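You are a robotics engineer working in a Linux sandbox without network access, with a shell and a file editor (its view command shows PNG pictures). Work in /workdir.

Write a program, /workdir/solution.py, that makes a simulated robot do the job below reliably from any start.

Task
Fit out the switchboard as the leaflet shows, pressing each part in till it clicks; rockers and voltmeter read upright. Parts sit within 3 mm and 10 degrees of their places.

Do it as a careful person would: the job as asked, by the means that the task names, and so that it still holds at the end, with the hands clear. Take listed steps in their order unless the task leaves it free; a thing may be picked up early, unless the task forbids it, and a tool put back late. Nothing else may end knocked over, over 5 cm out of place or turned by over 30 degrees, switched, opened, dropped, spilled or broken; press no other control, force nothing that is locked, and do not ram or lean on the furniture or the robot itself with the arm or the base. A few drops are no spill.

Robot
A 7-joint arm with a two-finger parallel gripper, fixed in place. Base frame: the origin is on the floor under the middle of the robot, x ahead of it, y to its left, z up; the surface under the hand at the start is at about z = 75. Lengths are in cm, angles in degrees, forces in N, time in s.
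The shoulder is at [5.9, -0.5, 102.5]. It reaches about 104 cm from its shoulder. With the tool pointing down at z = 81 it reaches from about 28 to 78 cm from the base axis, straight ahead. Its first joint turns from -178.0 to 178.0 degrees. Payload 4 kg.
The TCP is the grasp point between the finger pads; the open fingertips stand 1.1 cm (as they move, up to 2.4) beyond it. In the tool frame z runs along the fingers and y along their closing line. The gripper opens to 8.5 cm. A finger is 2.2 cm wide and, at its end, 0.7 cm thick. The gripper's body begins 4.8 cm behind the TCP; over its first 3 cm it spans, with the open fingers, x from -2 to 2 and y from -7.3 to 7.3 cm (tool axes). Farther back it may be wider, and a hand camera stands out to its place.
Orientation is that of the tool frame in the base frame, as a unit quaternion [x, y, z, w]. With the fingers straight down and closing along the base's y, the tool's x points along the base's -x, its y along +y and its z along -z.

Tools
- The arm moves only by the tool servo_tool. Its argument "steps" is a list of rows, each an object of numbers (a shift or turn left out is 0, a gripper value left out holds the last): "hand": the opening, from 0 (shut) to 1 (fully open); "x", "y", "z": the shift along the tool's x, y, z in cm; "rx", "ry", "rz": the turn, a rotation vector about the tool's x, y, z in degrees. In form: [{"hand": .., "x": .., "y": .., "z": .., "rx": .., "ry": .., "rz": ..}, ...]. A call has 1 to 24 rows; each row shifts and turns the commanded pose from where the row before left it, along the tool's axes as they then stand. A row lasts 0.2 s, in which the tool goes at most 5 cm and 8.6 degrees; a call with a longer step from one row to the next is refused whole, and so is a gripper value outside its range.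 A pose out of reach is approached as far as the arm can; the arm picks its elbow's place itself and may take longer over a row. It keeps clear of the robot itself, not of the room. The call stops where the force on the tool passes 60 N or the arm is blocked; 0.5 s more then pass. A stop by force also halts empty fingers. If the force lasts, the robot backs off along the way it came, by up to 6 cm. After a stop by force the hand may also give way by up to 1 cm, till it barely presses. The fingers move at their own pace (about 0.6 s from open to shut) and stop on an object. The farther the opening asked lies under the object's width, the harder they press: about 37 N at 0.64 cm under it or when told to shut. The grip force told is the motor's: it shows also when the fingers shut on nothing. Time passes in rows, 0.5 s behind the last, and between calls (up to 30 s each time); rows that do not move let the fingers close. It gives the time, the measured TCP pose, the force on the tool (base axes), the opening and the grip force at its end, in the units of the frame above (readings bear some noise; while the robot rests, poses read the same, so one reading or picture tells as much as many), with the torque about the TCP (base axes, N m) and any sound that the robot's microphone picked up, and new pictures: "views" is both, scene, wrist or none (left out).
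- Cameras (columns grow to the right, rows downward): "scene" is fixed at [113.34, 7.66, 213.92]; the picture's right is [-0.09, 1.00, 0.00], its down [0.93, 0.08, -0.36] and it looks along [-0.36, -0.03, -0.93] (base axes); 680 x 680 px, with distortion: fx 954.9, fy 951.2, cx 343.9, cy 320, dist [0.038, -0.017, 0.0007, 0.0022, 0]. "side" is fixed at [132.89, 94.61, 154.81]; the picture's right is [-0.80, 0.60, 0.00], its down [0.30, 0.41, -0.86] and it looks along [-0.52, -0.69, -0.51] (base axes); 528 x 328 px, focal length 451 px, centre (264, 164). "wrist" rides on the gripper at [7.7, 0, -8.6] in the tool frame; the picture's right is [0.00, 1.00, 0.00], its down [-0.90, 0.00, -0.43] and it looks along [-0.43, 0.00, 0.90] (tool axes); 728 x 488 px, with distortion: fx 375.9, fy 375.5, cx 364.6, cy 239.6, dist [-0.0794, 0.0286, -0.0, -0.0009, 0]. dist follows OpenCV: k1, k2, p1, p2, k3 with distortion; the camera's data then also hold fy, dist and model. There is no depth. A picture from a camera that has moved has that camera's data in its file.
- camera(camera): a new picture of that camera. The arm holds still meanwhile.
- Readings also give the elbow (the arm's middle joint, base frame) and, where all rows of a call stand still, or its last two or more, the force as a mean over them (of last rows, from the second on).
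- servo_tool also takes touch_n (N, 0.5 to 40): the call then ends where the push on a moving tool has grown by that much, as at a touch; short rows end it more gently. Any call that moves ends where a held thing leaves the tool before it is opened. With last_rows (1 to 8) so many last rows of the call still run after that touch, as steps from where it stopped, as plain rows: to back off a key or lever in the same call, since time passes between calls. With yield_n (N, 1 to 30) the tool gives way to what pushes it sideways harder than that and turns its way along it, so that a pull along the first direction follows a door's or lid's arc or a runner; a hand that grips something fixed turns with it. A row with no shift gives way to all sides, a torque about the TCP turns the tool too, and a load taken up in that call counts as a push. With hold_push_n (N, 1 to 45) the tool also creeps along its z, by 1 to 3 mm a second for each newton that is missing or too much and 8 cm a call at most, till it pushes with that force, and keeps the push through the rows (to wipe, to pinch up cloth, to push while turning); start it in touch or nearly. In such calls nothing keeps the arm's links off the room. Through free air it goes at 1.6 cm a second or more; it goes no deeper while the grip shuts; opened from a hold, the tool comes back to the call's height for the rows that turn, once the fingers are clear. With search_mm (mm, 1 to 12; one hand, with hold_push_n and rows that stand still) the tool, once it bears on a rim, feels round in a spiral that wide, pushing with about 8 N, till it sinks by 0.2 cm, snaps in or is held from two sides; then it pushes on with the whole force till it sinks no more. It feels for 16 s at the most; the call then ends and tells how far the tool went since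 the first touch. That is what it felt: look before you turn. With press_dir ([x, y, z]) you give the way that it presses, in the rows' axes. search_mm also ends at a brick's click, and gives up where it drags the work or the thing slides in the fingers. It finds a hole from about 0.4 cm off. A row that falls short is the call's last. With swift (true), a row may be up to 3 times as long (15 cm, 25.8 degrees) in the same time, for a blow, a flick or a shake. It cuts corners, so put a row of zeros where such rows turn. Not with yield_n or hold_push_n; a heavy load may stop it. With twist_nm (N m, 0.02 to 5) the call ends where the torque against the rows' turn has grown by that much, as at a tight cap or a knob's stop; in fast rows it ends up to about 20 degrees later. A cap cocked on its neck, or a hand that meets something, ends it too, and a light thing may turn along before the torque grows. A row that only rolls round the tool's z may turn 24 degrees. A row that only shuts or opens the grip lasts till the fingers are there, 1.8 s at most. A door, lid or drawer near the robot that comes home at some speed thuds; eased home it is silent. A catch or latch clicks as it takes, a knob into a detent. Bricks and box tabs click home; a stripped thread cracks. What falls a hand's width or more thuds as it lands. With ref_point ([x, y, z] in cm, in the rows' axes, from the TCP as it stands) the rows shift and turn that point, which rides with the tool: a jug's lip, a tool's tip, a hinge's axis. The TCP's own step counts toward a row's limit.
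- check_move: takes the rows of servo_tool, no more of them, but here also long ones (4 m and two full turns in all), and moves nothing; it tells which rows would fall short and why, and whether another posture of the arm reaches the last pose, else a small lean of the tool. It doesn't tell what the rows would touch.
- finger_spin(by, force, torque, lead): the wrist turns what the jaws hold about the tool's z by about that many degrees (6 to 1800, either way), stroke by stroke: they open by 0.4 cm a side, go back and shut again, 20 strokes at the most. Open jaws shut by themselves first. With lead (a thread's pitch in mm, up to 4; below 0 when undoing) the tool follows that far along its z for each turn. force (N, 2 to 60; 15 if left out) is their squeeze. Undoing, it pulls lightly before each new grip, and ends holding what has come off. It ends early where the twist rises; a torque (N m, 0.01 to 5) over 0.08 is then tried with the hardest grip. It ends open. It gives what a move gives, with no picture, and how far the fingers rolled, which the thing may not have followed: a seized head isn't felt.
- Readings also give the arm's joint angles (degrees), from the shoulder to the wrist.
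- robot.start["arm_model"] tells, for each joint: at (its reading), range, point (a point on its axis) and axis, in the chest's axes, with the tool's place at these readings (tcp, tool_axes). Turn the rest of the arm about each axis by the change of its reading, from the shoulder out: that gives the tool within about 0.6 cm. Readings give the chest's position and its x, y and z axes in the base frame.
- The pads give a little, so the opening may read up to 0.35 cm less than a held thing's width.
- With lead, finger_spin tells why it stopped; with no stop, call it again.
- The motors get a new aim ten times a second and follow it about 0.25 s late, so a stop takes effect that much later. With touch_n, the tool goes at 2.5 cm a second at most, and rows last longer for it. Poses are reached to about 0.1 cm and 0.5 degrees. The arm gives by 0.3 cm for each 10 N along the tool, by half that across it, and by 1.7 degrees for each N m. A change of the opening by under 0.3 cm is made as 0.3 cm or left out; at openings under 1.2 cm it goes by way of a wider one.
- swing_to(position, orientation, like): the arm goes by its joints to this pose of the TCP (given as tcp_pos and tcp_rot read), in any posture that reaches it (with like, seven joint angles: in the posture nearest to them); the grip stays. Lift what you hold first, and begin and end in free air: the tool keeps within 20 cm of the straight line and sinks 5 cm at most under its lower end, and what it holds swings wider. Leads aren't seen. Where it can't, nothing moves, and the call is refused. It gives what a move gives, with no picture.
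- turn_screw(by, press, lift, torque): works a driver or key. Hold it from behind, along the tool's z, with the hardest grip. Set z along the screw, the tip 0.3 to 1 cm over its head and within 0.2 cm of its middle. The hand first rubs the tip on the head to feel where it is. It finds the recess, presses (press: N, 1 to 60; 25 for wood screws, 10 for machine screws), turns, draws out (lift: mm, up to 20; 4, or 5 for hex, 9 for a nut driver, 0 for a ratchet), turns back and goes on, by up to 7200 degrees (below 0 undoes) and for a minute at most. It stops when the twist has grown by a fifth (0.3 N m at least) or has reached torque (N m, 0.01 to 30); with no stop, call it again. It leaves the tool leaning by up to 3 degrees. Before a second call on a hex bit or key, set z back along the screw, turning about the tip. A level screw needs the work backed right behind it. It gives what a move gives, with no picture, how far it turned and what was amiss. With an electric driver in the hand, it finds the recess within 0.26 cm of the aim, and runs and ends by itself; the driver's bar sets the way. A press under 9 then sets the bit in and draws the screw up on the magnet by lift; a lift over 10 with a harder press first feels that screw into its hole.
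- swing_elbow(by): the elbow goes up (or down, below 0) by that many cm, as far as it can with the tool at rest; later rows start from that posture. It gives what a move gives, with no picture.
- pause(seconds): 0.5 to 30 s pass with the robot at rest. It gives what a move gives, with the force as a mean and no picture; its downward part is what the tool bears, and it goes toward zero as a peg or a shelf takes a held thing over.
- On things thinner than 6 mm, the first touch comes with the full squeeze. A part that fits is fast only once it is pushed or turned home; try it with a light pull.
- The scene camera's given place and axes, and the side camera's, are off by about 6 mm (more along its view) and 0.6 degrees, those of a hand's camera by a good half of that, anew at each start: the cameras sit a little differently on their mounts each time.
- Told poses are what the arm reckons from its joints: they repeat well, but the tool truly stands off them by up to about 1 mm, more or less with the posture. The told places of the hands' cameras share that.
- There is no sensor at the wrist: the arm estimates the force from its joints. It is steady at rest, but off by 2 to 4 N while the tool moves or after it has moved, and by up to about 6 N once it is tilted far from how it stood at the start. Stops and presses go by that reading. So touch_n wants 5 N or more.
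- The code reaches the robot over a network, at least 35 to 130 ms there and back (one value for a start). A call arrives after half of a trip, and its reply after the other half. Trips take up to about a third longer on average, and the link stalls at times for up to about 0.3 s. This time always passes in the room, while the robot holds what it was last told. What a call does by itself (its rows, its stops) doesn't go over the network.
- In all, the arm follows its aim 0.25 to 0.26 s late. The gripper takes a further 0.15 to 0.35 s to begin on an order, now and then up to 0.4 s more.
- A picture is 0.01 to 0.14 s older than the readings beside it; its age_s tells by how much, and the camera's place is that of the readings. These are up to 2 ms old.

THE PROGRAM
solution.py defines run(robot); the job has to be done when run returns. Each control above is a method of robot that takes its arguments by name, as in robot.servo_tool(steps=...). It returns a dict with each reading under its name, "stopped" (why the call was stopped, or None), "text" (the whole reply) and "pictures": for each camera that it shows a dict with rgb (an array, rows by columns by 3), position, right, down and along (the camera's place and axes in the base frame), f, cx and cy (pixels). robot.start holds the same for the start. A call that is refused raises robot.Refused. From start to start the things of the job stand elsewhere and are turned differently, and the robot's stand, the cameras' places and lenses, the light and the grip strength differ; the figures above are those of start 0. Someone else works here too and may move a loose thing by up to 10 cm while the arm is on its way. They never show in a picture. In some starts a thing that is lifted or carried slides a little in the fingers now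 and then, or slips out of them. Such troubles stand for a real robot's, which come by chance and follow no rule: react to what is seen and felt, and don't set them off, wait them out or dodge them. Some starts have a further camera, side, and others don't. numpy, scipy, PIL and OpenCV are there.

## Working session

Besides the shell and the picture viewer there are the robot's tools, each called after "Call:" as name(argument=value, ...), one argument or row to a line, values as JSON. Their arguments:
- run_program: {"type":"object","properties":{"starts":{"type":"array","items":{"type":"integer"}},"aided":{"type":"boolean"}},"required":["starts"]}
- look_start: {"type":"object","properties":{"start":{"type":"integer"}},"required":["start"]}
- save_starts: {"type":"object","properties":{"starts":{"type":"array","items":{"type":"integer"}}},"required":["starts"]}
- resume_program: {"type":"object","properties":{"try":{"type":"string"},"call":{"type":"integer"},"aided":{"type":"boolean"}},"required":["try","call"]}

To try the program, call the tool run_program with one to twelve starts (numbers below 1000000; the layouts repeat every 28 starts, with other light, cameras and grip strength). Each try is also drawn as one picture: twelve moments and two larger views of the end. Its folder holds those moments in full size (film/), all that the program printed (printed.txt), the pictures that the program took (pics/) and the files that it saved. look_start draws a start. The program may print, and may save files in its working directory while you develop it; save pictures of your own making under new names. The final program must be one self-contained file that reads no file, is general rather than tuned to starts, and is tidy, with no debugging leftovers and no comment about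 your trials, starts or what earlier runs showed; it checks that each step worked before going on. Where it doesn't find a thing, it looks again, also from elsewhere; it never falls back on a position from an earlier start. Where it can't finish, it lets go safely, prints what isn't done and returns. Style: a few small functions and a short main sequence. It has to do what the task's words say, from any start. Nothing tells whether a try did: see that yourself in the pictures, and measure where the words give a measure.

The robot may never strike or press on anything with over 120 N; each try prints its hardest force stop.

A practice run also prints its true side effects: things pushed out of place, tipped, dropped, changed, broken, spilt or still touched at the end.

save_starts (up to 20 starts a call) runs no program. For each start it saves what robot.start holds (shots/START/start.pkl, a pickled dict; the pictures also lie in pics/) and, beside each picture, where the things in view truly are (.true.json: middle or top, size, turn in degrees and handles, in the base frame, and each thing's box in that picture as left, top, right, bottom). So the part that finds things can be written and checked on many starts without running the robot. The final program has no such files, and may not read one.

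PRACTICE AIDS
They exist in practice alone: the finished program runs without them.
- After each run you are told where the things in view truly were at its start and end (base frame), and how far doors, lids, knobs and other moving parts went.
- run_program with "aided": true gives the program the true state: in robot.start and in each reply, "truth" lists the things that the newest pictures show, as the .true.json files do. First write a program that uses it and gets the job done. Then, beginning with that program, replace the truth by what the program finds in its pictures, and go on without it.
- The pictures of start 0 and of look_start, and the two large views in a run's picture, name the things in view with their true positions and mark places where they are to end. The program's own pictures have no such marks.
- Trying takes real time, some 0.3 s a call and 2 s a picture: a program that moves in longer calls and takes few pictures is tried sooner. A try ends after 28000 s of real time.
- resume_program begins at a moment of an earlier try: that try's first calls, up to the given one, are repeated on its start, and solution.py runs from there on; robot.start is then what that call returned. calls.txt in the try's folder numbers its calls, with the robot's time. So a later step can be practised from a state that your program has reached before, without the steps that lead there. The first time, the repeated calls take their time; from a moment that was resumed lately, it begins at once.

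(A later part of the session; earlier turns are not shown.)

```bash
cd /workdir; cut -c1-230 runs/009_start0/trace.txt | head -120
```

```text
   1.0    #1 servo_tool n=2  p=[ 44.52  15.71 113.03] F=[-2.7  0.8 -0.6] gap=8.51 
   8.9    #2 swing_to n=0  p=[ 33.81  11.34 115.48] F=[-0.9 -0.1  0. ] gap=8.51 
  12.2    #4 servo_tool n=9  p=[55.15 -3.34 93.04] F=[-2.  -1.6  0.8] gap=8.51 
  14.6    #6 servo_tool n=9  p=[52.84 -4.58 93.08] F=[-1.7 -0.2  1.2] gap=8.51 
  15.8    #8 servo_tool n=3  p=[52.47  7.72 92.87] F=[-2.7  0.4  0.1] gap=8.51 
  18.2    #10 servo_tool n=8  p=[54.79  6.51 93.  ] F=[-1.4 -1.   1.3] gap=8.51 
  24.0    #12 servo_tool n=10  p=[54.4  21.45 98.44] F=[-0.2 -2.2 -0.6] gap=8.51 
  26.0    #14 servo_tool n=3  p=[48.1  31.99 98.3 ] F=[-0.7 -0.5  0.9] gap=8.51 
  26.0 update 0 None size 44 cpu 5.8 ['orange breaker', 'red breaker', 'red breaker', 'orange breaker', 'cover', 'blue breaker', 'white rocker'] 
  35.8    #16 servo_tool n=13  p=[ 55.62 -18.8   98.19] F=[-0.6 -0.6  0.6] gap=8.51 
  37.4    #18 servo_tool n=4  p=[ 49.69 -29.9   98.44] F=[-0.5 -1.1  2.2] gap=8.51 
  37.4 update 1 None size 44 cpu 5.4 ['cap', 'red rocker', 'green rocker', 'outlet', 'blue rocker', 'voltmeter', 'yellow rocker'] 
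  44.6    #20 servo_tool n=5  p=[ 53.76 -30.91  85.47] F=[ 1.2 -1.6  0.5] gap=8.51 
  46.4    #22 servo_tool n=2  p=[ 57.6  -24.11  85.43] F=[-3.   0.6 -0.6] gap=8.51 
  46.4 update 2 voltmeter size 22 cpu 1.6 seen [ 0.35 -0.05 -0.3 ] tilt 5/0 yaw 2/-101
  46.4 PLAN 3 voltmeter seat Y w3.7+1.5 tilt 5>0 readable True tip [0.   0.   0.33] pick [ 61.28 -26.88  80.  ] place [59.02  9.87 81.64] cpu 1.0
  50.9    #24 servo_tool n=1  p=[ 57.6  -23.96  85.41] F=[-2.6  0.3  0.1] gap=5.21 
  53.5    #25 servo_tool n=10  p=[ 61.2  -26.99  82.96] F=[-2.4  1.   1.2] gap=5.21 
  53.5 hover 4 sup 0.43 [ 0.35 -0.05 -0.3 ] tilt 5/0 yaw -102/-101
  54.3    #27 servo_tool n=1  p=[ 61.24 -26.87  82.56] F=[-2.   0.3  1.2] gap=5.21 
  56.1    #28 servo_tool n=6 {'touch_n': 7} p=[ 61.35 -26.95  79.92] F=[-1.9  0.3 -0.7] gap=5.21 
  57.7    #29 servo_tool n=1  p=[ 61.34 -26.94  79.96] F=[-1.6  0.1 -0.8] gap=3.73 
  58.6    #30 servo_tool n=2  p=[ 61.34 -26.91  82.96] F=[-0.7  0.6 -0.7] gap=3.73 
  62.2    #31 servo_tool n=15  p=[59.18  9.91 84.6 ] F=[-1.1 -0.6  1. ] gap=3.73 
  62.2 carried 5 sup 0.20 case 0.68 [ 0.19  0.21 -0.31] tilt 0/5 yaw -7/-6
  63.1    #33 servo_tool n=1  p=[58.95  9.78 84.16] F=[-2.1 -0.1  0.1] gap=3.73 
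  64.8    #34 servo_tool n=6 {'touch_n': 7} p=[59.06  9.9  82.94] F=[-2.8  0.9  6.1] gap=3.73 stopped in row 6: the force on the tool changed by as much a
  65.9    #35 servo_tool n=3 {'touch_n': 7} p=[59.05  9.91 82.92] F=[-1.8  0.1  0.2] gap=3.73 stopped in row 3: the force on the tool changed by as much a
  69.2    #36 servo_tool n=5 {'hold_push_n': 20, 'search_mm': 3} p=[59.2  10.1  82.15] F=[-2.2 -0.5  1.4] gap=3.7 the tool went since the first touch: [0.11, 0.2, -0.75] stopped in row 5: it sank and bears again, or is held from t
  71.3    #37 servo_tool n=8 {'touch_n': 22} p=[59.2  10.09 82.13] F=[-7.6 -1.6 17.6] gap=3.7 
  72.5    #38 servo_tool n=3  p=[59.2  10.11 83.63] F=[-2.5 -0.3 -1.8] gap=3.7 
  73.2    #39 servo_tool n=1  p=[59.08  9.92 84.13] F=[-1.  -0.3 -1.5] gap=3.7 
  74.6    #40 servo_tool n=5 {'touch_n': 7} p=[59.04  9.93 82.9 ] F=[-1.6 -1.7  1.1] gap=3.7 stopped in row 4: the force on the tool changed by as much a
  75.7    #41 servo_tool n=3 {'touch_n': 7} p=[59.03  9.92 82.9 ] F=[-1.5 -1.2  1.2] gap=3.7 stopped in row 3: the force on the tool changed by as much a
  82.5    #42 servo_tool n=5 {'hold_push_n': 20, 'search_mm': 5} p=[59.23 10.19 82.3 ] F=[-2.1 -1.2  3.2] gap=3.7 the tool went since the first touch: [0.18, 0.31, -0.61] stopped in row 5: it sank and bears again, or is held from 
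  83.7    #43 servo_tool n=3  p=[59.23 10.22 84.62] F=[-1.5 -1.5 -0.6] gap=3.7 
  84.4    #44 servo_tool n=1  p=[59.07  9.89 84.11] F=[-1.5 -0.5  1. ] gap=3.7 
  86.0    #45 servo_tool n=5 {'touch_n': 7} p=[59.06  9.93 82.9 ] F=[-2.3 -0.5  1.8] gap=3.7 stopped in row 5: the force on the tool changed by as much a
  87.1    #46 servo_tool n=3 {'touch_n': 7} p=[59.08  9.88 82.91] F=[-3.4 -0.3  0.8] gap=3.7 stopped in row 3: the force on the tool changed by as much a
  92.0    #47 servo_tool n=5 {'hold_push_n': 20, 'search_mm': 7} p=[59.26 10.23 82.37] F=[-3.1 -1.1  0. ] gap=3.7 the tool went since the first touch: [0.18, 0.29, -0.5] stopped in row 5: it sank and bears again, or is held from t
  93.2    #48 servo_tool n=3  p=[59.3  10.25 84.55] F=[-1.7 -1.4  0.4] gap=3.7 
  93.2 SETBACK voltmeter <run_path>.Setback: it did not click
  93.9    #49 servo_tool n=1  p=[59.3  10.25 86.04] F=[-0.6  0.1 -0.4] gap=3.7 
  97.1    #50 servo_tool n=12  p=[31.85 42.76 82.43] F=[ 0.1 -0.2  0.8] gap=3.7 
  97.1 carried 6 sup 0.17 case 0.00 [ 0.14  0.37 -0.38] tilt 0/13 yaw 15/16
  99.1    #52 servo_tool n=7 {'touch_n': 7} p=[31.76 42.74 79.39] F=[-2.8  0.3 -0.7] gap=3.7 
 100.3    #53 servo_tool n=1  p=[31.76 42.75 79.38] F=[-2.7  0.  -0.3] gap=4.95 
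 101.2    #54 servo_tool n=2  p=[31.69 42.73 82.44] F=[-1.2 -0.7  0.5] gap=4.95 
 102.4    #55 servo_tool n=1  p=[31.7  42.73 82.44] F=[-1.1 -0.7  0.6] gap=8.51 
 104.5    #56 servo_tool n=7  p=[28.52 39.25 84.93] F=[-0.7  1.2  0.4] gap=8.51 
 105.5    #58 servo_tool n=2  p=[34.79 34.8  84.87] F=[-2.2 -1.4 -1.4] gap=8.51 
 105.5 update 7 voltmeter size 22 cpu 0.4 seen [ 0.12  0.22 -0.49] tilt 0/0 yaw 7/17
 105.5 PLAN 8 voltmeter seat Y w3.7+1.5 tilt 0>0 readable True tip [-0.    0.    0.33] pick [31.42 42.22 78.92] place [59.02  9.87 81.64] cpu 0.6
 107.8    #60 servo_tool n=1  p=[34.79 34.8  84.87] F=[-2.2 -1.  -1.3] gap=5.25 
 110.1    #61 servo_tool n=8  p=[31.35 42.26 81.89] F=[-1.6 -2.  -0.8] gap=5.25 
 110.1 hover 9 sup 0.30 [ 0.12  0.22 -0.49] tilt 0/0 yaw 17/17
 110.9    #63 servo_tool n=1  p=[31.49 42.21 81.42] F=[-1.4 -2.9 -0.9] gap=5.25 
 112.5    #64 servo_tool n=5 {'touch_n': 7} p=[31.37 42.18 78.88] F=[-1.7  0.2  0.8] gap=5.25 
 113.6    #65 servo_tool n=1  p=[31.36 42.17 78.96] F=[-1.   0.5  0.8] gap=3.63 
 114.7    #66 servo_tool n=3  p=[31.42 42.18 81.97] F=[-2.4 -0.1 -0.3] gap=3.63 
 117.7    #67 servo_tool n=12  p=[58.92  9.8  84.58] F=[ 0.4 -1.9 -0.9] gap=3.63 
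 117.7 carried 10 sup 0.14 case 0.69 [ 0.12  0.09 -0.43] tilt 0/0 yaw -7/-7
 118.7    #69 servo_tool n=1  p=[58.97  9.85 84.14] F=[ 0.2 -0.5 -1.1] gap=3.63 
 120.5    #70 servo_tool n=6 {'touch_n': 7} p=[59.02  9.89 81.71] F=[ 0.1 -0.8 -0.2] gap=3.63 
 122.6    #71 servo_tool n=8 {'touch_n': 22} p=[59.03  9.91 81.34] F=[-5.  -1.6 13.2] gap=3.63 
 124.0    #72 servo_tool n=4  p=[59.05  9.9  83.98] F=[-0.8 -1.7  0.3] gap=3.63 
 124.7    #73 servo_tool n=1  p=[59.05  9.9  84.06] F=[-1.2 -1.7  0.2] gap=3.63 
 126.3    #74 servo_tool n=5 {'touch_n': 7} p=[59.01  9.9  81.68] F=[-0.2  0.6 -1.3] gap=3.63 
 128.6    #75 servo_tool n=9 {'touch_n': 30} p=[59.05  9.87 81.31] F=[-4.4  0.9 16.7] gap=3.63 
 130.0    #76 servo_tool n=4  p=[58.98  9.81 83.67] F=[-1.3 -2.  -0.4] gap=3.63 
 130.7    #77 servo_tool n=1  p=[58.99  9.89 84.08] F=[-1.8 -0.7 -1.2] gap=3.63 
 132.3    #78 servo_tool n=5 {'touch_n': 7} p=[59.02  9.9  81.69] F=[-0.6  0.6  1.7] gap=3.63 
 135.1    #79 servo_tool n=11 {'touch_n': 38} p=[59.06  9.93 81.28] F=[-7.8  1.  22. ] gap=3.63 heard: snap 
 137.2    #80 servo_tool n=1  p=[59.07  9.92 81.34] F=[0.5 0.4 1.4] gap=4.52 heard: pop 
 138.4    #81 servo_tool n=3  p=[59.03  9.9  83.07] F=[-1.5 -1.9  0.3] gap=4.52 
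 139.7    #82 servo_tool n=1  p=[59.04  9.9  83.05] F=[-1.5 -1.9  0. ] gap=8.51 
 143.2    #83 servo_tool n=11  p=[ 56.54 -31.26  85.58] F=[-2.7 -1.9  1.2] gap=8.51 
 144.4    #85 servo_tool n=2  p=[ 51.93 -37.75  85.54] F=[-1.6 -1.9 -0.3] gap=8.51 
 144.4 update 11 outlet size 22 cpu 0.6 seen [ 0.23  0.11 -0.15] tilt 0/0 yaw -0/-148
 144.4 PLAN 12 outlet seat Y w3.7+1.5 tilt 0>0 readable True tip [ 0.   -0.    0.33] pick [ 59.83 -34.69  80.17] place [68.96  8.7  81.63] cpu 1.3
 148.3    #87 servo_tool n=1  p=[ 51.89 -37.86  85.57] F=[-1.6 -1.4 -0.7] gap=5.21 
 150.1    #88 servo_tool n=6  p=[ 59.96 -34.61  83.2 ] F=[-0.9 -0.7  0.1] gap=5.21 
 150.1 hover 13 sup 0.62 [ 0.23  0.11 -0.15] tilt 0/0 yaw -0/-148
 151.0    #90 servo_tool n=1  p=[ 59.7  -34.77  82.67] F=[-1.4 -1.6  1.1] gap=5.21 
 152.7    #91 servo_tool n=6 {'touch_n': 7} p=[ 59.87 -34.65  80.19] F=[-2.3 -1.2 -0.1] gap=5.21 
 154.5    #92 servo_tool n=1  p=[ 59.86 -34.65  80.18] F=[-2.6 -0.8 -0.1] gap=3.7 
 155.7    #93 servo_tool n=3  p=[ 59.86 -34.7   83.17] F=[-0.4 -1.1  0.3] gap=3.7 
 158.7    #94 servo_tool n=12  p=[68.88  8.67 84.62] F=[-2.5 -1.   0.6] gap=3.7 
 158.7 carried 14 sup 0.61 case 0.71 [ 0.18  0.06 -0.09] tilt 0/0 yaw 38/-108
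 159.6    #96 servo_tool n=1  p=[69.02  8.71 84.14] F=[-1.4 -0.2  0.9] gap=3.7 
 161.3    #97 servo_tool n=6 {'touch_n': 7} p=[68.98  8.72 81.65] F=[-1.4 -0.4  4.8] gap=3.7 
 163.5    #98 servo_tool n=8 {'touch_n': 22} p=[69.04  8.7  81.63] F=[-4.4 -0.9 17. ] gap=3.7 
 164.8    #99 servo_tool n=4  p=[68.9   8.71 83.6 ] F=[-1.2 -0.8 -0.9] gap=3.7 
 165.6    #100 servo_tool n=1  p=[69.    8.72 84.12] F=[-1.7 -0.5 -0.1] gap=3.7 
 167.1    #101 servo_tool n=5 {'touch_n': 7} p=[68.95  8.69 81.66] F=[-2.7 -0.5  0.5] gap=3.7 
 169.5    #102 servo_tool n=9 {'touch_n': 30} p=[69.02  8.66 81.54] F=[-8.4 -0.8 18.6] gap=3.7 heard: snap 
 171.0    #103 servo_tool n=1  p=[69.03  8.66 81.53] F=[-2.6  0.  -0.4] gap=4.49 
 172.2    #104 servo_tool n=2  p=[68.94  8.66 83.27] F=[-2.8 -2.4 -2.1] gap=4.49 
 173.3    #105 servo_tool n=1  p=[68.95  8.66 83.28] F=[-2.8 -2.5 -2.1] gap=8.48 
 175.1    #106 servo_tool n=6  p=[ 65.59 -15.41  84.95] F=[-0.7 -1.   1. ] gap=8.48 
 176.1    #108 servo_tool n=2  p=[ 63.26 -23.09  85.08] F=[-0.6 -2.9  1.1] gap=8.48 
 176.1 update 15 cap size 22 cpu 1.0 seen [ 0.22  0.08 -0.35] tilt 0/0 yaw 5/-98
 176.1 PLAN 16 cap seat Y w3.3+1.5 tilt 0>0 readable True tip [ 0.   -0.    0.24] pick [ 69.92 -17.92  78.95] place [68.96  8.7  82.78] cpu 1.3
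 179.7    #110 servo_tool n=1  p=[ 63.23 -23.14  85.03] F=[-0.2 -2.5  1.3] gap=4.75 
 181.5    #111 servo_tool n=6  p=[ 69.9 -17.9  82. ] F=[-2.1 -0.6  1.7] gap=4.75 
 181.5 hover 17 sup 0.75 [ 0.22  0.08 -0.35] tilt 0/0 yaw 5/-98
 182.5    #113 servo_tool n=1  p=[ 69.97 -17.96  81.45] F=[-2.  -0.9  1.5] gap=4.75 
 184.2    #114 servo_tool n=6 {'touch_n': 7} p=[ 69.83 -17.96  78.86] F=[-1.7  0.7  1.1] gap=4.75 
 186.1    #115 servo_tool n=1  p=[ 69.84 -17.91  78.85] F=[-1.2  0.8  1. ] gap=3.17 
 187.0    #116 servo_tool n=2  p=[ 69.8  -17.96  81.9 ] F=[-2.7 -0.4  0. ] gap=3.17 
 189.3    #117 servo_tool n=8  p=[69.01  8.73 85.93] F=[-0.9 -0.4  0.9] gap=3.17 
 189.3 carried 18 sup 0.40 case 0.73 [ 0.11  0.04 -0.47] tilt 0/1 yaw 23/-79
 190.2    #119 servo_tool n=1  p=[68.92  8.72 85.2 ] F=[-0.5 -1.3  1.8] gap=3.17 
 191.8    #120 servo_tool n=5 {'touch_n': 7} p=[69.02  8.67 82.89] F=[-2.1 -0.2  0.1] gap=3.27 
 193.9    #121 servo_tool n=8 {'touch_n': 22} p=[69.02  8.65 82.54] F=[-5.2 -1.7 10.7] gap=3.27 
 195.2    #122 servo_tool n=4  p=[69.05  8.64 85.02] F=[-1.3 -0.6  0.6] gap=3.27 
 196.0    #123 servo_tool n=1  p=[68.89  8.71 85.27] F=[-1.4 -1.4  1.5] gap=3.27 
 197.5    #124 servo_tool n=5 {'touch_n': 7} p=[68.98  8.68 82.76] F=[-0.8 -1.3  1.4] gap=3.27 
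 200.1    #125 servo_tool n=10 {'touch_n': 30} p=[69.    8.65 82.53] F=[-6.5 -2.1 15.6] gap=3.27 
 201.4    #126 servo_tool n=4  p=[68.97  8.67 84.74] F=[-1.7 -1.4  0.5] gap=3.27 
```

View /workdir/runs/009_start11/film.png

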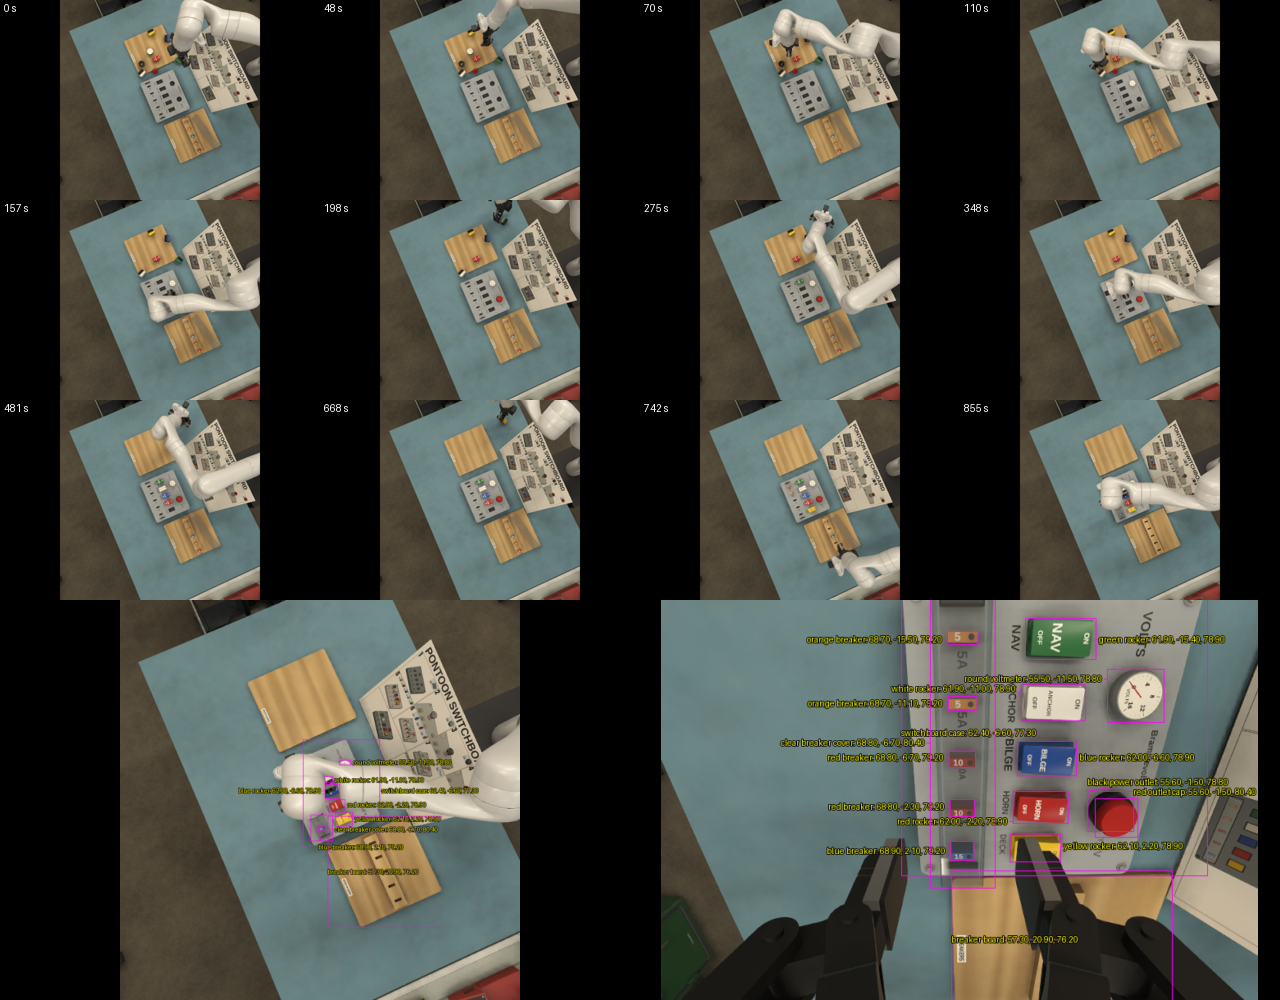

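```bash
cd /workdir; for s in 0 5 11; do echo == $s; grep -E "PLAN|carried|SETBACK|heard|hover" runs/009_start$s/trace.txt | sed -E 's/pick \[.*//; s/readable //; s/servo_tool //' | cut -c1-170 | tail -n +$([ $s = 0 ] && echo 20 || echo 1) | head -$([ $s = 11 ] && echo 0 || echo 125); done
```

```text
== 0
 221.0 PLAN 21 cap seat Y w3.3+1.5 tilt 0>0 True tip [ 0.   -0.    0.24] 
 225.3 hover 22 sup 0.43 [ 0.01  0.16 -0.21] tilt 0/0 yaw 81/-19
 234.2 carried 23 sup 0.60 case 0.82 [ 0.29  0.06 -0.05] tilt 0/1 yaw 23/-71
 239.1    #153 n=8 {'touch_n': 22} p=[69.02  8.64 82.88] F=[-3.1 -0.5 13.4] gap=3.23 heard: snap 
 247.9 PLAN 25 green rocker mat Y w4.3+1.5 tilt 37>45 False tip [ 0.14  0.   -0.12] 
 254.6 hover 26 sup 0.45 [ 0.23  0.06 -0.04] tilt 82/82 yaw -107/-107
 264.5 carried 27 sup 0.18 case 0.00 [0.02 0.05 0.21] tilt 0/0 yaw 150/150
 276.9 PLAN 29 green rocker seat X w2.4+1.5 tilt 2>0 True tip [ 0.   -0.    0.73] 
 281.2 hover 30 sup 0.62 [ 0.05  0.25 -0.25] tilt 2/0 yaw 151/150
 291.1 carried 31 sup 0.26 case 0.57 [-0.04 -0.22 -0.31] tilt 0/3 yaw -7/-7
 301.8    #190 n=5 {'hold_push_n': 20, 'search_mm': 3} p=[54.27  3.79 81.84] F=[-3.  -1.2  1.7] gap=2.28 the tool went since the first touch: [-0.25, -0.15, -1.77] heard:
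 305.5 SETBACK white rocker <run_path>.Setback: no free viewpoint
 307.0 SETBACK white rocker <run_path>.Setback: no free viewpoint
 308.5 SETBACK white rocker <run_path>.Setback: no free viewpoint
 310.0 SETBACK white rocker <run_path>.Setback: no free viewpoint
 311.5 SETBACK white rocker <run_path>.Setback: no free viewpoint
 313.0 SETBACK white rocker <run_path>.Setback: no free viewpoint
 314.5 SETBACK white rocker <run_path>.Setback: no free viewpoint
 316.0 SETBACK white rocker <run_path>.Setback: no free viewpoint
 317.5 SETBACK white rocker <run_path>.Setback: no free viewpoint
 319.0 SETBACK white rocker <run_path>.Setback: no free viewpoint
== 5
  48.8 PLAN 3 voltmeter mat X w3.7+1.5 tilt 39>38 False tip [-0.17  0.29  0.19] 
  57.2 hover 4 sup 0.38 [-0.02 -0.18 -0.07] tilt 76/76 yaw 41/69
  67.8 carried 5 sup 0.61 case 0.00 [-0.01 -0.03 -0.16] tilt 0/0 yaw 45/131
  84.2 PLAN 7 voltmeter seat Y w3.7+1.5 tilt 0>0 True tip [ 0.   -0.    0.33] 
  92.5 hover 8 sup 0.72 [ 0.05 -0.19 -0.33] tilt 0/0 yaw 131/131
 104.9 carried 9 sup 0.33 case 0.92 [-0.09  0.02 -0.27] tilt 0/0 yaw -32/-33
 112.0    #55 n=5 {'hold_push_n': 20, 'search_mm': 3} p=[ 48.88 -43.35  81.39] F=[-1.4  0.2  1.4] gap=3.67 the tool went since the first touch: [-0.06, 0.07, -1.59] heard
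 121.0 PLAN 11 outlet seat X w3.7+1.5 tilt 15>15 True tip [-0.02  0.03  0.77] 
 125.5 hover 12 sup 0.78 [ 0.08 -0.11  0.  ] tilt 0/0 yaw -8/48
 134.4 carried 13 sup 0.67 case 0.88 [ 0.12 -0.02  0.02] tilt 0/0 yaw 12/68
 152.8    #82 n=11 {'touch_n': 38} p=[ 57.07 -48.45  81.99] F=[-7.   5.7 19.9] gap=3.67 heard: snap 
 159.7 PLAN 15 cap seat X w3.3+1.5 tilt 15>15 True tip [-0.24  0.41  0.36] 
 164.2 hover 16 sup 0.91 [ 0.08 -0.09 -0.18] tilt 0/0 yaw -3/120
 172.9 carried 17 sup 0.76 case 0.89 [ 0.12 -0.07 -0.29] tilt 0/1 yaw 12/135
 178.8    #101 n=8 {'touch_n': 22} p=[ 56.68 -48.12  82.67] F=[-3.   3.1 12.7] gap=3.28 heard: snap 
 187.6 PLAN 19 green rocker mat Y w4.3+1.5 tilt 24>45 False tip [0.46 0.   0.2 ] 
 193.0 hover 20 sup 0.63 [ 0.12 -0.18 -0.01] tilt 69/69 yaw 98/97
 203.3 carried 21 sup 0.78 case 0.00 [-0.03 -0.05  0.18] tilt 0/0 yaw 180/179
 213.9 PLAN 23 green rocker seat X w2.4+1.5 tilt 0>0 True tip [ 0.   -0.    0.73] 
 218.9 hover 24 sup 0.93 [ 0.1  -0.14  0.13] tilt 0/0 yaw -180/180
 229.1 carried 25 sup 0.65 case 0.83 [0.11 0.01 0.19] tilt 0/1 yaw -33/-33
 246.1    #144 n=5 {'hold_push_n': 20, 'search_mm': 5} p=[ 42.32 -46.73  82.34] F=[0.1 0.8 1.4] gap=2.29 the tool went since the first touch: [-0.11, 0.22, -1.74] heard: 
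 255.9 PLAN 27 white rocker mat Y w4.3+1.5 tilt 37>45 False tip [ 0.14  0.   -0.12] 
 261.4 hover 28 sup 0.77 [ 0.17 -0.18 -0.07] tilt 82/82 yaw -131/-131
 272.1 carried 29 sup 0.57 case 0.66 [ 0.1  -0.07  0.09] tilt 0/0 yaw 180/179
 284.4 PLAN 31 white rocker seat X w2.4+1.5 tilt 0>0 True tip [ 0.   -0.    0.48] 
 289.5 hover 32 sup 0.90 [ 0.05 -0.15  0.1 ] tilt 0/0 yaw -180/180
 299.9 carried 33 sup 0.32 case 0.82 [0.09 0.05 0.1 ] tilt 0/0 yaw -33/-33
 323.6    #192 n=5 {'hold_push_n': 20, 'search_mm': 7} p=[ 46.04 -49.09  82.08] F=[-0.1  0.5  1. ] gap=2.29 the tool went since the first touch: [0.0, 0.06, -1.54] heard:
 333.4 PLAN 35 blue rocker mat Y w4.3+1.5 tilt 37>45 False tip [ 0.14  0.   -0.12] 
 340.7 hover 36 sup 0.56 [ 0.08 -0.12 -0.11] tilt 82/82 yaw -22/-22
 353.4 carried 37 sup 0.75 case 0.00 [ 0.09 -0.08  0.05] tilt 0/0 yaw 180/-180
 365.6 PLAN 39 blue rocker seat X w2.4+1.5 tilt 0>0 True tip [ 0.   -0.    0.48] 
 370.5 hover 40 sup 0.87 [ 0.08 -0.08  0.12] tilt 0/0 yaw -179/-179
 381.0 carried 41 sup 0.27 case 0.79 [0.16 0.19 0.11] tilt 0/1 yaw -33/-33
 392.1    #230 n=5 {'hold_push_n': 20, 'search_mm': 3} p=[ 49.84 -51.36  82.04] F=[-0.7 -0.5  0.3] gap=2.29 the tool went since the first touch: [0.06, 0.29, -1.72] heard
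 401.6 PLAN 43 red rocker mat Z w3.2+1.5 tilt 19>8 False tip [-0.05  0.65 -0.15] 
 409.0 hover 44 sup 0.63 [ 0.1  -0.13 -0.07] tilt 82/83 yaw 19/21
 417.5 carried 45 sup 0.82 case 0.00 [-0.03  0.   -0.17] tilt 82/84 yaw -1/-13
 429.8 PLAN 47 red rocker mat Y w4.3+1.5 tilt 37>45 False tip [ 0.14  0.   -0.12] 
 436.6 hover 48 sup 0.52 [ 0.04 -0.1  -0.11] tilt 82/82 yaw -1/-1
 448.8 carried 49 sup 0.75 case 0.00 [ 0.1  -0.05 -0.03] tilt 0/0 yaw -180/180
 459.4 PLAN 51 red rocker seat X w2.4+1.5 tilt 7>8 True tip [ 0.   -0.04  0.48] 
 465.1 hover 52 sup 0.91 [ 0.05 -0.11  0.1 ] tilt 0/0 yaw -180/180
 475.4 carried 53 sup 0.41 case 0.69 [0.02 0.07 0.06] tilt 0/0 yaw -33/-32
 488.6    #289 n=5 {'hold_push_n': 20, 'search_mm': 5} p=[ 53.61 -53.61  81.96] F=[ 0.4 -0.3  1.3] gap=2.29 the tool went since the first touch: [-0.04, 0.09, -1.59] hear
 498.2 PLAN 55 yellow rocker mat Y w4.3+1.5 tilt 16>16 False tip [-0.3   0.    0.49] 
 502.5 hover 56 sup 0.89 [ 0.1  -0.1  -0.03] tilt 82/82 yaw 73/73
 510.6 carried 57 sup 0.70 case 0.00 [-0.05 -0.02 -0.06] tilt 82/82 yaw 15/12
 522.7 PLAN 59 yellow rocker mat Y w4.3+1.5 tilt 37>45 False tip [ 0.14  0.   -0.12] 
 530.3 hover 60 sup 0.62 [ 0.05 -0.19 -0.08] tilt 82/82 yaw 15/15
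 542.2 carried 61 sup 0.82 case 0.00 [ 0.07 -0.12  0.16] tilt 0/0 yaw -180/180
 553.0 PLAN 63 yellow rocker seat Y w4.3+1.5 tilt 15>15 True tip [0.5  0.   0.53] 
 560.1 hover 64 sup 0.84 [-0.02 -0.09  0.24] tilt 0/0 yaw 180/180
 571.1 carried 65 sup 0.06 case 0.77 [-0.09  0.01  0.32] tilt 0/0 yaw -33/-33
 581.4    #344 n=5 {'hold_push_n': 20, 'search_mm': 3} p=[ 56.9  -56.18  81.95] F=[-0.3  1.4 -0.8] gap=3.99 the tool went since the first touch: [-0.24, 0.13, -1.74] hear
 589.0 PLAN 67 orange breaker seat Y w2.0+1.5 tilt 0>0 True tip [-0.    0.    0.85] 
 593.0 hover 68 sup 0.77 [ 0.14 -0.1   0.06] tilt 0/0 yaw 45/45
 601.4 carried 69 sup 0.18 case 0.77 [ 0.03 -0.05  0.03] tilt 0/2 yaw -33/-33
 606.5    #363 n=8 {'touch_n': 22} p=[ 38.58 -52.53  82.32] F=[-3.6  6.9 16.9] gap=1.99 heard: snap 
 614.8 PLAN 71 orange breaker seat X w0.7+1.5 tilt 0>0 True tip [0.   0.   0.85] 
 619.8 hover 72 sup 0.79 [ 0.08 -0.09  0.06] tilt 0/0 yaw 45/45
 628.2 carried 73 sup 0.04 case 0.85 [-0.06 -0.07  0.03] tilt 0/2 yaw -32/-32
 636.9    #383 n=5 {'hold_push_n': 20, 'search_mm': 3} p=[ 42.26 -54.91  82.37] F=[-0.7 -0.9  0. ] gap=0.67 the tool went since the first touch: [-0.2, 0.04, -0.81] heard
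 646.1 PLAN 75 red breaker seat Y w2.0+1.5 tilt 8>8 True tip [0.04 0.   0.85] 
 650.3 hover 76 sup 0.74 [ 0.09 -0.02  0.06] tilt 0/0 yaw 45/45
 659.7 carried 77 sup 0.37 case 0.79 [ 0.07 -0.11 -0.11] tilt 0/2 yaw -32/-32
 668.5    #403 n=5 {'hold_push_n': 20, 'search_mm': 3} p=[ 45.8  -57.08  82.12] F=[-1.  -0.3  0.5] gap=1.99 the tool went since the first touch: [-0.21, 0.12, -0.87] hear
 677.6 PLAN 79 red breaker seat Y w2.0+1.5 tilt 8>8 True tip [0.04 0.   0.85] 
 682.3 hover 80 sup 0.84 [ 0.12 -0.09  0.06] tilt 0/0 yaw 45/44
 690.6 carried 81 sup 0.40 case 0.85 [ 0.04 -0.04 -0.01] tilt 0/1 yaw -32/-33
 693.5    #421 n=5 {'touch_n': 7} p=[ 49.51 -59.52  82.33] F=[-1.6 -1.6 -8.9] gap=1.99 heard: snap stopped in row 5: the force on the tool changed by as much a
 703.3 PLAN 83 blue breaker seat Y w2.0+1.5 tilt 15>15 True tip [0.01 0.   1.1 ] 
 707.5 hover 84 sup 0.56 [ 0.1  -0.02  0.06] tilt 0/0 yaw 45/44
 716.6 carried 85 sup 0.48 case 0.85 [ 0.07 -0.02  0.  ] tilt 0/0 yaw -32/-32
 726.6    #443 n=5 {'touch_n': 7} p=[ 52.98 -61.72  82.51] F=[-0.5  0.7 -1.1] gap=1.99 heard: snap stopped in row 5: the force on the tool changed by as much a
 740.5 PLAN 87 cover seat Y w3.8+1.5 tilt 0>0 True tip [-0.    0.    0.75] 
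 745.4 hover 88 sup 0.93 [ 0.1  -0.1  -0.13] tilt 0/0 yaw 55/-125
 754.5 carried 89 sup 0.23 case 0.61 [ 0.01  0.07 -0.15] tilt 0/1 yaw -32/148
 774.4 SETBACK cover <run_path>.Setback: it did not click
 831.4 PLAN 100 cover seat Y w3.8+1.5 tilt 0>0 True tip [-0.  0.  2.] 
 837.2 hover 101 sup 0.62 [ 0.79 -0.06 -1.94] tilt 0/0 yaw 147/147
 843.7 carried 102 sup 0.08 case 0.67 [ 0.55 -0.37 -1.86] tilt 0/1 yaw 147/147
 865.3 SETBACK cover <run_path>.Setback: it did not click
 877.1 SETBACK cover <run_path>.Setback: there is no way to take it
 888.5 SETBACK cover <run_path>.Setback: there is no way to take it
 901.5 SETBACK cover <run_path>.Setback: there is no way to take it
 915.8 SETBACK cover <run_path>.Setback: there is no way to take it
 927.2 SETBACK cover <run_path>.Setback: there is no way to take it
 938.5 PLAN 114 cover seat Y w3.8+1.5 tilt 0>0 True tip [-0.  0.  2.] 
 943.4 hover 115 sup 0.65 [ 1.19 -0.36 -2.11] tilt 0/2 yaw 148/148
 950.1 carried 116 sup 0.06 case 0.67 [ 1.05 -0.62 -2.36] tilt 0/1 yaw 148/148
 970.9 SETBACK cover <run_path>.Setback: it did not click
 981.5 SETBACK cover <run_path>.Setback: there is no way to take it
 993.3 SETBACK cover <run_path>.Setback: there is no way to take it
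== 11
```

```bash
cd /workdir; awk '$1>=745 && $1<=785' runs/009_start5/trace.txt | sed 's/servo_tool //' | cut -c1-200; echo; grep -B4 -A3 "blocked" runs/009_start11/trace.txt | sed 's/servo_tool //' | cut -c1-170 | head -30; head -c 1500 runs/009_start11/calls.txt
```

```text
 745.4    #456 n=7  p=[ 60.58 -17.15  81.77] F=[-1.1  0.1 -0.9] gap=5.31 
 745.4 hover 88 sup 0.93 [ 0.1  -0.1  -0.13] tilt 0/0 yaw 55/-125
 746.4    #458 n=1  p=[ 60.64 -17.16  81.33] F=[-0.8 -0.3  0. ] gap=5.31 
 748.2    #459 n=6 {'touch_n': 7} p=[ 60.56 -17.2   78.83] F=[-0.3 -0.8  0.1] gap=5.31 
 750.2    #460 n=1  p=[ 60.55 -17.23  78.84] F=[ 0.  -0.4 -1.3] gap=3.8 
 751.2    #461 n=2  p=[ 60.52 -17.23  81.85] F=[ 0.2 -0.1 -2.6] gap=3.8 
 754.5    #462 n=13  p=[ 46.4  -57.33  85.19] F=[ 0.1 -1.6 -1.2] gap=3.8 
 754.5 carried 89 sup 0.23 case 0.61 [ 0.01  0.07 -0.15] tilt 0/1 yaw -32/148
 755.6    #464 n=1  p=[ 46.03 -57.3   84.65] F=[ 0.  -0.9 -0.9] gap=3.8 
 757.7    #465 n=6 {'touch_n': 7} p=[ 45.99 -57.24  82.22] F=[-4.9  2.2  0.1] gap=3.8 stopped in row 6: the force on the tool changed by as much a
 759.9    #466 n=8 {'touch_n': 22} p=[ 45.98 -57.24  82.09] F=[-8.7  6.8 11.7] gap=3.8 
 761.2    #467 n=3  p=[ 46.14 -57.29  84.12] F=[-1.5 -0.4 -1.9] gap=3.8 
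 762.0    #468 n=1  p=[ 46.13 -57.29  84.53] F=[-1.2 -0.3 -2.3] gap=3.8 
 764.0    #469 n=5 {'touch_n': 7} p=[ 45.99 -57.22  82.2 ] F=[-2.9  2.9  0.1] gap=3.8 stopped in row 5: the force on the tool changed by as much a
 766.6    #470 n=10 {'touch_n': 30} p=[ 45.97 -57.25  82.09] F=[-7.9  8.1 14. ] gap=3.8 
 767.9    #471 n=3  p=[ 46.1  -57.28  83.83] F=[ 0.  -0.2 -2. ] gap=3.8 
 768.7    #472 n=1  p=[ 46.13 -57.26  84.53] F=[ 0.4 -0.8 -1.7] gap=3.8 
 770.3    #473 n=5 {'touch_n': 7} p=[ 46.14 -57.39  82.35] F=[ 0.3 -0.7  4.5] gap=3.8 
 773.2    #474 n=11 {'touch_n': 38} p=[ 46.15 -57.39  82.3 ] F=[-5.3  6.4 23.7] gap=3.8 
 774.4    #475 n=3  p=[ 46.12 -57.34  83.1 ] F=[-0.4  0.8 -1.2] gap=3.8 
 774.4 SETBACK cover <run_path>.Setback: it did not click
 775.6    #476 n=2  p=[ 46.11 -57.29  86.02] F=[ 0.3  0.6 -2.5] gap=3.8 
 776.9    #477 n=1  p=[ 46.12 -57.29  86.02] F=[ 0.3  0.4 -1.8] gap=5.31 
 777.7    #478 n=1  p=[ 46.11 -57.29  86.01] F=[ 0.3  0.5 -1.8] gap=5.31 
 778.9    #479 n=1  p=[ 46.11 -57.29  86.02] F=[ 0.4  0.5 -1.8] gap=8.53 
 782.1    #480 n=9  p=[ 49.48 -25.    87.88] F=[-1.9 -0.5 -1.1] gap=8.53 
 784.6    #482 n=4  p=[ 58.02 -17.51  90.58] F=[-0.8  0.9 -1. ] gap=8.53 

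 176.4    #110 n=6 {'touch_n': 7} p=[ 46.66 -21.71  78.84] F=[ 0.3 -1.2  0.8] gap=5.8 
 178.2    #111 n=1  p=[ 46.68 -21.68  78.86] F=[ 0.4 -0.9  0.9] gap=4.39 
 179.4    #112 n=3  p=[ 46.65 -21.65  81.88] F=[-0.3 -1.  -2.9] gap=4.39 
 184.8    #113 n=24  p=[ 34.57 -42.44  92.1 ] F=[ 1.1  0.1 -1.7] gap=4.39 
 186.6    #114 n=3  p=[ 34.56 -42.56  89.98] F=[-0.1 -2.4 -0.9] gap=4.39 stopped in row 3: the arm was blocked (upper arm on somethin
 186.6 SETBACK green rocker <run_path>.Setback: stopped on the way: stopped in row 3: the arm was blocked (upper arm on something outside); the commanded pose is now the 
 187.4    #115 n=1  p=[ 34.58 -42.57  89.97] F=[-0.1 -2.4 -0.9] gap=4.39 
 191.8    #116 n=19  p=[ 33.38 -45.32  81.7 ] F=[-1.4 -1.8  1.9] gap=4.39 
 191.8 carried 20 sup 0.65 case 0.00 [ 0.09  0.   -0.08] tilt 82/82 yaw 121/117
--
 263.3    #167 n=5 {'touch_n': 7} p=[ 68.84 -23.56  79.02] F=[-1.2 -1.   0.8] gap=5.84 
 265.0    #168 n=1  p=[ 68.86 -23.53  79.1 ] F=[-1.8 -0.8  0.5] gap=4.39 
 266.1    #169 n=3  p=[ 68.9  -23.54  82.13] F=[-0.5 -3.2 -1.4] gap=4.39 
 271.6    #170 n=24  p=[ 44.36 -39.39  86.41] F=[ 0.6 -1.3 -0.7] gap=4.39 
 275.1    #171 n=11  p=[ 34.67 -42.68  86.1 ] F=[ 0.1 -0.5 -1.1] gap=4.39 stopped in row 11: the arm was blocked (upper arm on somethi
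 275.1 SETBACK white rocker <run_path>.Setback: stopped on the way: stopped in row 11: the arm was blocked (upper arm on something outside); the commanded pose is now the
 275.9    #172 n=1  p=[ 34.67 -42.68  86.1 ] F=[ 0.  -0.6 -1.1] gap=4.39 
 279.9    #173 n=17  p=[ 31.82 -44.8   81.25] F=[-2.1 -1.   1.8] gap=4.39 
 279.9 carried 32 sup 0.50 case 0.00 [-0.13 -0.05  0.24] tilt 82/84 yaw 30/30
--
 468.6    #299 n=6 {'touch_n': 7} p=[ 54.14 -43.72  78.97] F=[-0.9 -1.9  0.4] gap=5.84 
 470.6    #300 n=1  p=[ 54.11 -43.75  79.01] F=[-0.7 -1.9  0.2] gap=4.39 
 471.7    #301 n=3  p=[ 54.07 -43.69  81.96] F=[ 0.2 -1.6 -3. ] gap=4.39 
 477.1    #302 n=24  p=[ 39.58 -45.    87.57] F=[ 0.1 -2.  -2.2] gap=4.39 
 480.8    #303 n=11  p=[ 34.68 -43.33  85.14] F=[ 1.1 -1.5  0.4] gap=4.39 stopped in row 11: the arm was blocked (upper arm on somethi
 480.8 SETBACK yellow rocker <run_path>.Setback: stopped on the way: stopped in row 11: the arm was blocked (upper arm on something outside); the commanded pose is now th
 481.6    #304 n=1  p=[ 34.71 -43.31  85.95] F=[ 0.7 -2.6  1.1] gap=4.39 
 485.6    #305 n=17  p=[ 31.55 -45.09  81.21] F=[-2.5 -0.8  1.7] gap=4.39 
 485.6 carried 60 sup 0.13 case 0.71 [-0.07 -0.01  0.5 ] tilt 82/82 yaw 31/30
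--
1 1.0 s servo_tool
2 9.0 s swing_to
3 9.0 s camera
4 12.4 s servo_tool
5 12.5 s camera
6 14.9 s servo_tool
7 15.0 s camera
8 16.2 s servo_tool
9 16.3 s camera
10 19.2 s servo_tool
11 19.3 s camera
12 25.0 s servo_tool
13 25.1 s camera
14 27.1 s servo_tool
15 27.1 s camera
16 37.0 s servo_tool
17 37.1 s camera
18 38.6 s servo_tool
19 38.7 s camera
20 47.8 s servo_tool
21 47.9 s camera
22 48.9 s servo_tool
23 49.0 s camera
24 52.3 s servo_tool
25 53.9 s servo_tool
26 54.0 s camera
27 55.4 s servo_tool
28 56.5 s servo_tool
29 57.7 s servo_tool
30 59.2 s servo_tool
31 59.3 s camera
32 60.3 s servo_tool
33 60.4 s camera
34 63.8 s servo_tool
35 65.4 s servo_tool
36 65.5 s camera
37 66.3 s servo_tool
38 67.8 s servo_tool
39 69.5 s servo_tool
40 70.4 s servo_tool
41 75.0 s servo_tool
42 75.1 s camera
43 75.9 s servo_tool
44 77.7 s servo_tool
45 79.8 s servo_tool
46 81.2 s servo_tool
47 82.0 s servo_tool
48 83.3 s servo_tool
49 84.7 s servo_tool
50 85.8 s servo_tool
51 88.2 s servo_tool
52 89.6 s servo_tool
53 90.3 s servo_tool
54 91.8 s servo_tool
55 92.9 s servo_tool
56 95.9 s servo_tool
57 96.8 s servo_tool
58 98.0 s servo_tool
59 99.2 s servo_tool
60 103.8 s servo_tool
61 103.8 s camera
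62 104.8 s servo_tool
63 104.9 s camera
64 108.1 s servo_tool
65 110.0 s servo_tool
66 110.0 s camera
67 110.8 s servo_tool
68 112.6 s servo_tool
69 114.3 s servo_tool
70 115.2 s servo_tool
71 117.8 s servo_tool
72 117.8 s camera
73 118.7 s servo_tool
74 120.7 s servo_tool
75 122.8 s servo_tool
76 
```

```bash
cd /workdir; grep -E "PLAN|carried|SETBACK|pop|hover" runs/009_start11/trace.txt | sed -E 's/pick \[.*//; s/readable //; s/servo_tool //' | cut -c1-130 | awk '$1<160 || ($1>440 && $1<720)'
```

```text
  48.9 PLAN 3 voltmeter seat X w3.7+1.5 tilt 3>0 True tip [ 0.   -0.    0.33] 
  53.9 hover 4 sup 0.23 [ 0.25 -0.05 -0.3 ] tilt 3/0 yaw -129/-128
  53.9 SETBACK voltmeter <run_path>.Setback: it has moved
  60.3 PLAN 6 voltmeter seat X w3.7+1.5 tilt 0>0 True tip [ 0.   -0.    0.33] 
  65.4 hover 7 sup 0.34 [ 0.15 -0.05 -0.23] tilt 0/0 yaw -128/-128
  75.0 carried 8 sup 0.14 case 0.79 [-0.17  0.03 -0.2 ] tilt 0/0 yaw 90/90
 104.8 PLAN 10 outlet seat X w3.7+1.5 tilt 0>0 True tip [0.   0.   0.33] 
 110.0 hover 11 sup 0.63 [ 0.06  0.02 -0.11] tilt 0/0 yaw -4/97
 117.8 carried 12 sup 0.46 case 0.79 [0.   0.03 0.09] tilt 0/1 yaw 59/161
 136.0 PLAN 14 cap seat X w3.3+1.5 tilt 32>22 True tip [ 0.11 -0.43  0.3 ] 
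 144.3 hover 15 sup 0.69 [ 0.09 -0.09  0.03] tilt 54/55 yaw -8/93
 154.3 carried 16 sup 0.42 case 0.66 [ 0.19  0.08 -0.02] tilt 1/2 yaw 74/170
 444.0 carried 56 sup 0.53 case 0.67 [0.11 0.09 0.14] tilt 0/0 yaw 89/89
 458.5 PLAN 58 yellow rocker mat Y w4.3+1.5 tilt 37>45 False tip [ 0.14  0.   -0.12] 
 466.0 hover 59 sup 0.85 [ 0.1   0.05 -0.01] tilt 82/82 yaw -86/-86
 480.8 SETBACK yellow rocker <run_path>.Setback: stopped on the way: stopped in row 11: the arm was blocked (upper arm on somethin
 485.6 carried 60 sup 0.13 case 0.71 [-0.07 -0.01  0.5 ] tilt 82/82 yaw 31/30
 497.3 PLAN 62 yellow rocker mat Y w4.3+1.5 tilt 37>45 False tip [-0.04  0.    0.41] 
 504.6 hover 63 sup 0.58 [0.14 0.08 0.05] tilt 82/82 yaw 30/30
 514.0 carried 64 sup 0.59 case 0.00 [-0.07  0.06 -0.05] tilt 0/1 yaw 30/30
 516.0 SETBACK yellow rocker <run_path>.Setback: something is in the way on the mat
 521.3 carried 65 sup 0.73 case 0.69 [-0.02  0.01  0.06] tilt 82/82 yaw 29/31
 532.3 PLAN 67 yellow rocker mat Y w4.3+1.5 tilt 37>45 False tip [ 0.14  0.   -0.12] 
 539.1 hover 68 sup 0.32 [ 0.2   0.02 -0.11] tilt 82/82 yaw 30/30
 548.6 carried 69 sup 0.47 case 0.00 [-0.18 -0.1  -0.22] tilt 0/1 yaw 30/30
 550.5 SETBACK yellow rocker <run_path>.Setback: something is in the way on the mat
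 556.0 carried 70 sup 0.38 case 0.70 [ 0.06  0.06 -0.17] tilt 82/82 yaw 31/28
 567.0 PLAN 72 yellow rocker mat Y w4.3+1.5 tilt 36>45 False tip [0.32 0.   0.06] 
 573.8 hover 73 sup 0.17 [ 0.14  0.05 -0.19] tilt 81/82 yaw 18/29
 573.8 SETBACK yellow rocker <run_path>.Setback: it has moved
 582.9 PLAN 75 yellow rocker mat Y w4.3+1.5 tilt 37>45 False tip [ 0.14  0.   -0.12] 
 589.5 hover 76 sup 0.28 [ 0.19  0.07 -0.13] tilt 82/82 yaw 30/29
 598.9 carried 77 sup 0.61 case 0.00 [-0.12 -0.05 -0.2 ] tilt 1/1 yaw 30/30
 602.0 SETBACK yellow rocker <run_path>.Setback: something is in the way on the mat
 607.7 carried 78 sup 0.44 case 0.69 [ 0.19  0.11 -0.09] tilt 82/82 yaw 29/32
 618.8 PLAN 80 yellow rocker mat Y w4.3+1.5 tilt 37>45 False tip [ 0.14  0.   -0.12] 
 625.3 hover 81 sup 0.22 [ 0.13 -0.01 -0.07] tilt 82/82 yaw 30/30
 625.3 SETBACK yellow rocker <run_path>.Setback: it has moved
 634.3 PLAN 83 yellow rocker mat Y w4.3+1.5 tilt 37>45 False tip [ 0.14  0.   -0.12] 
 641.2 hover 84 sup 0.33 [ 0.14 -0.   -0.05] tilt 82/82 yaw 30/30
 650.5 carried 85 sup 0.68 case 0.00 [-0.1  -0.02 -0.23] tilt 0/1 yaw 30/30
 663.3 PLAN 87 yellow rocker seat X w2.4+1.5 tilt 2>0 True tip [ 0.   -0.    0.48] 
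 667.6 hover 88 sup 0.81 [0.1  0.02 0.23] tilt 2/0 yaw 29/28
 676.3 carried 89 sup 0.58 case 0.54 [0.07 0.1  0.25] tilt 0/1 yaw 89/89
 690.0 PLAN 91 orange breaker seat Y w2.0+1.5 tilt 0>0 True tip [-0.    0.    0.85] 
 693.8 hover 92 sup 0.62 [0.02 0.07 0.06] tilt 0/0 yaw 90/90
 701.0 carried 93 sup 0.11 case 0.61 [ 0.03 -0.   -0.02] tilt 0/0 yaw 89/89
 713.3 PLAN 95 orange breaker seat X w0.7+1.5 tilt 0>0 True tip [0.   0.   0.85] 
 717.8 hover 96 sup 0.71 [0.04 0.08 0.06] tilt 0/0 yaw 90/90
```

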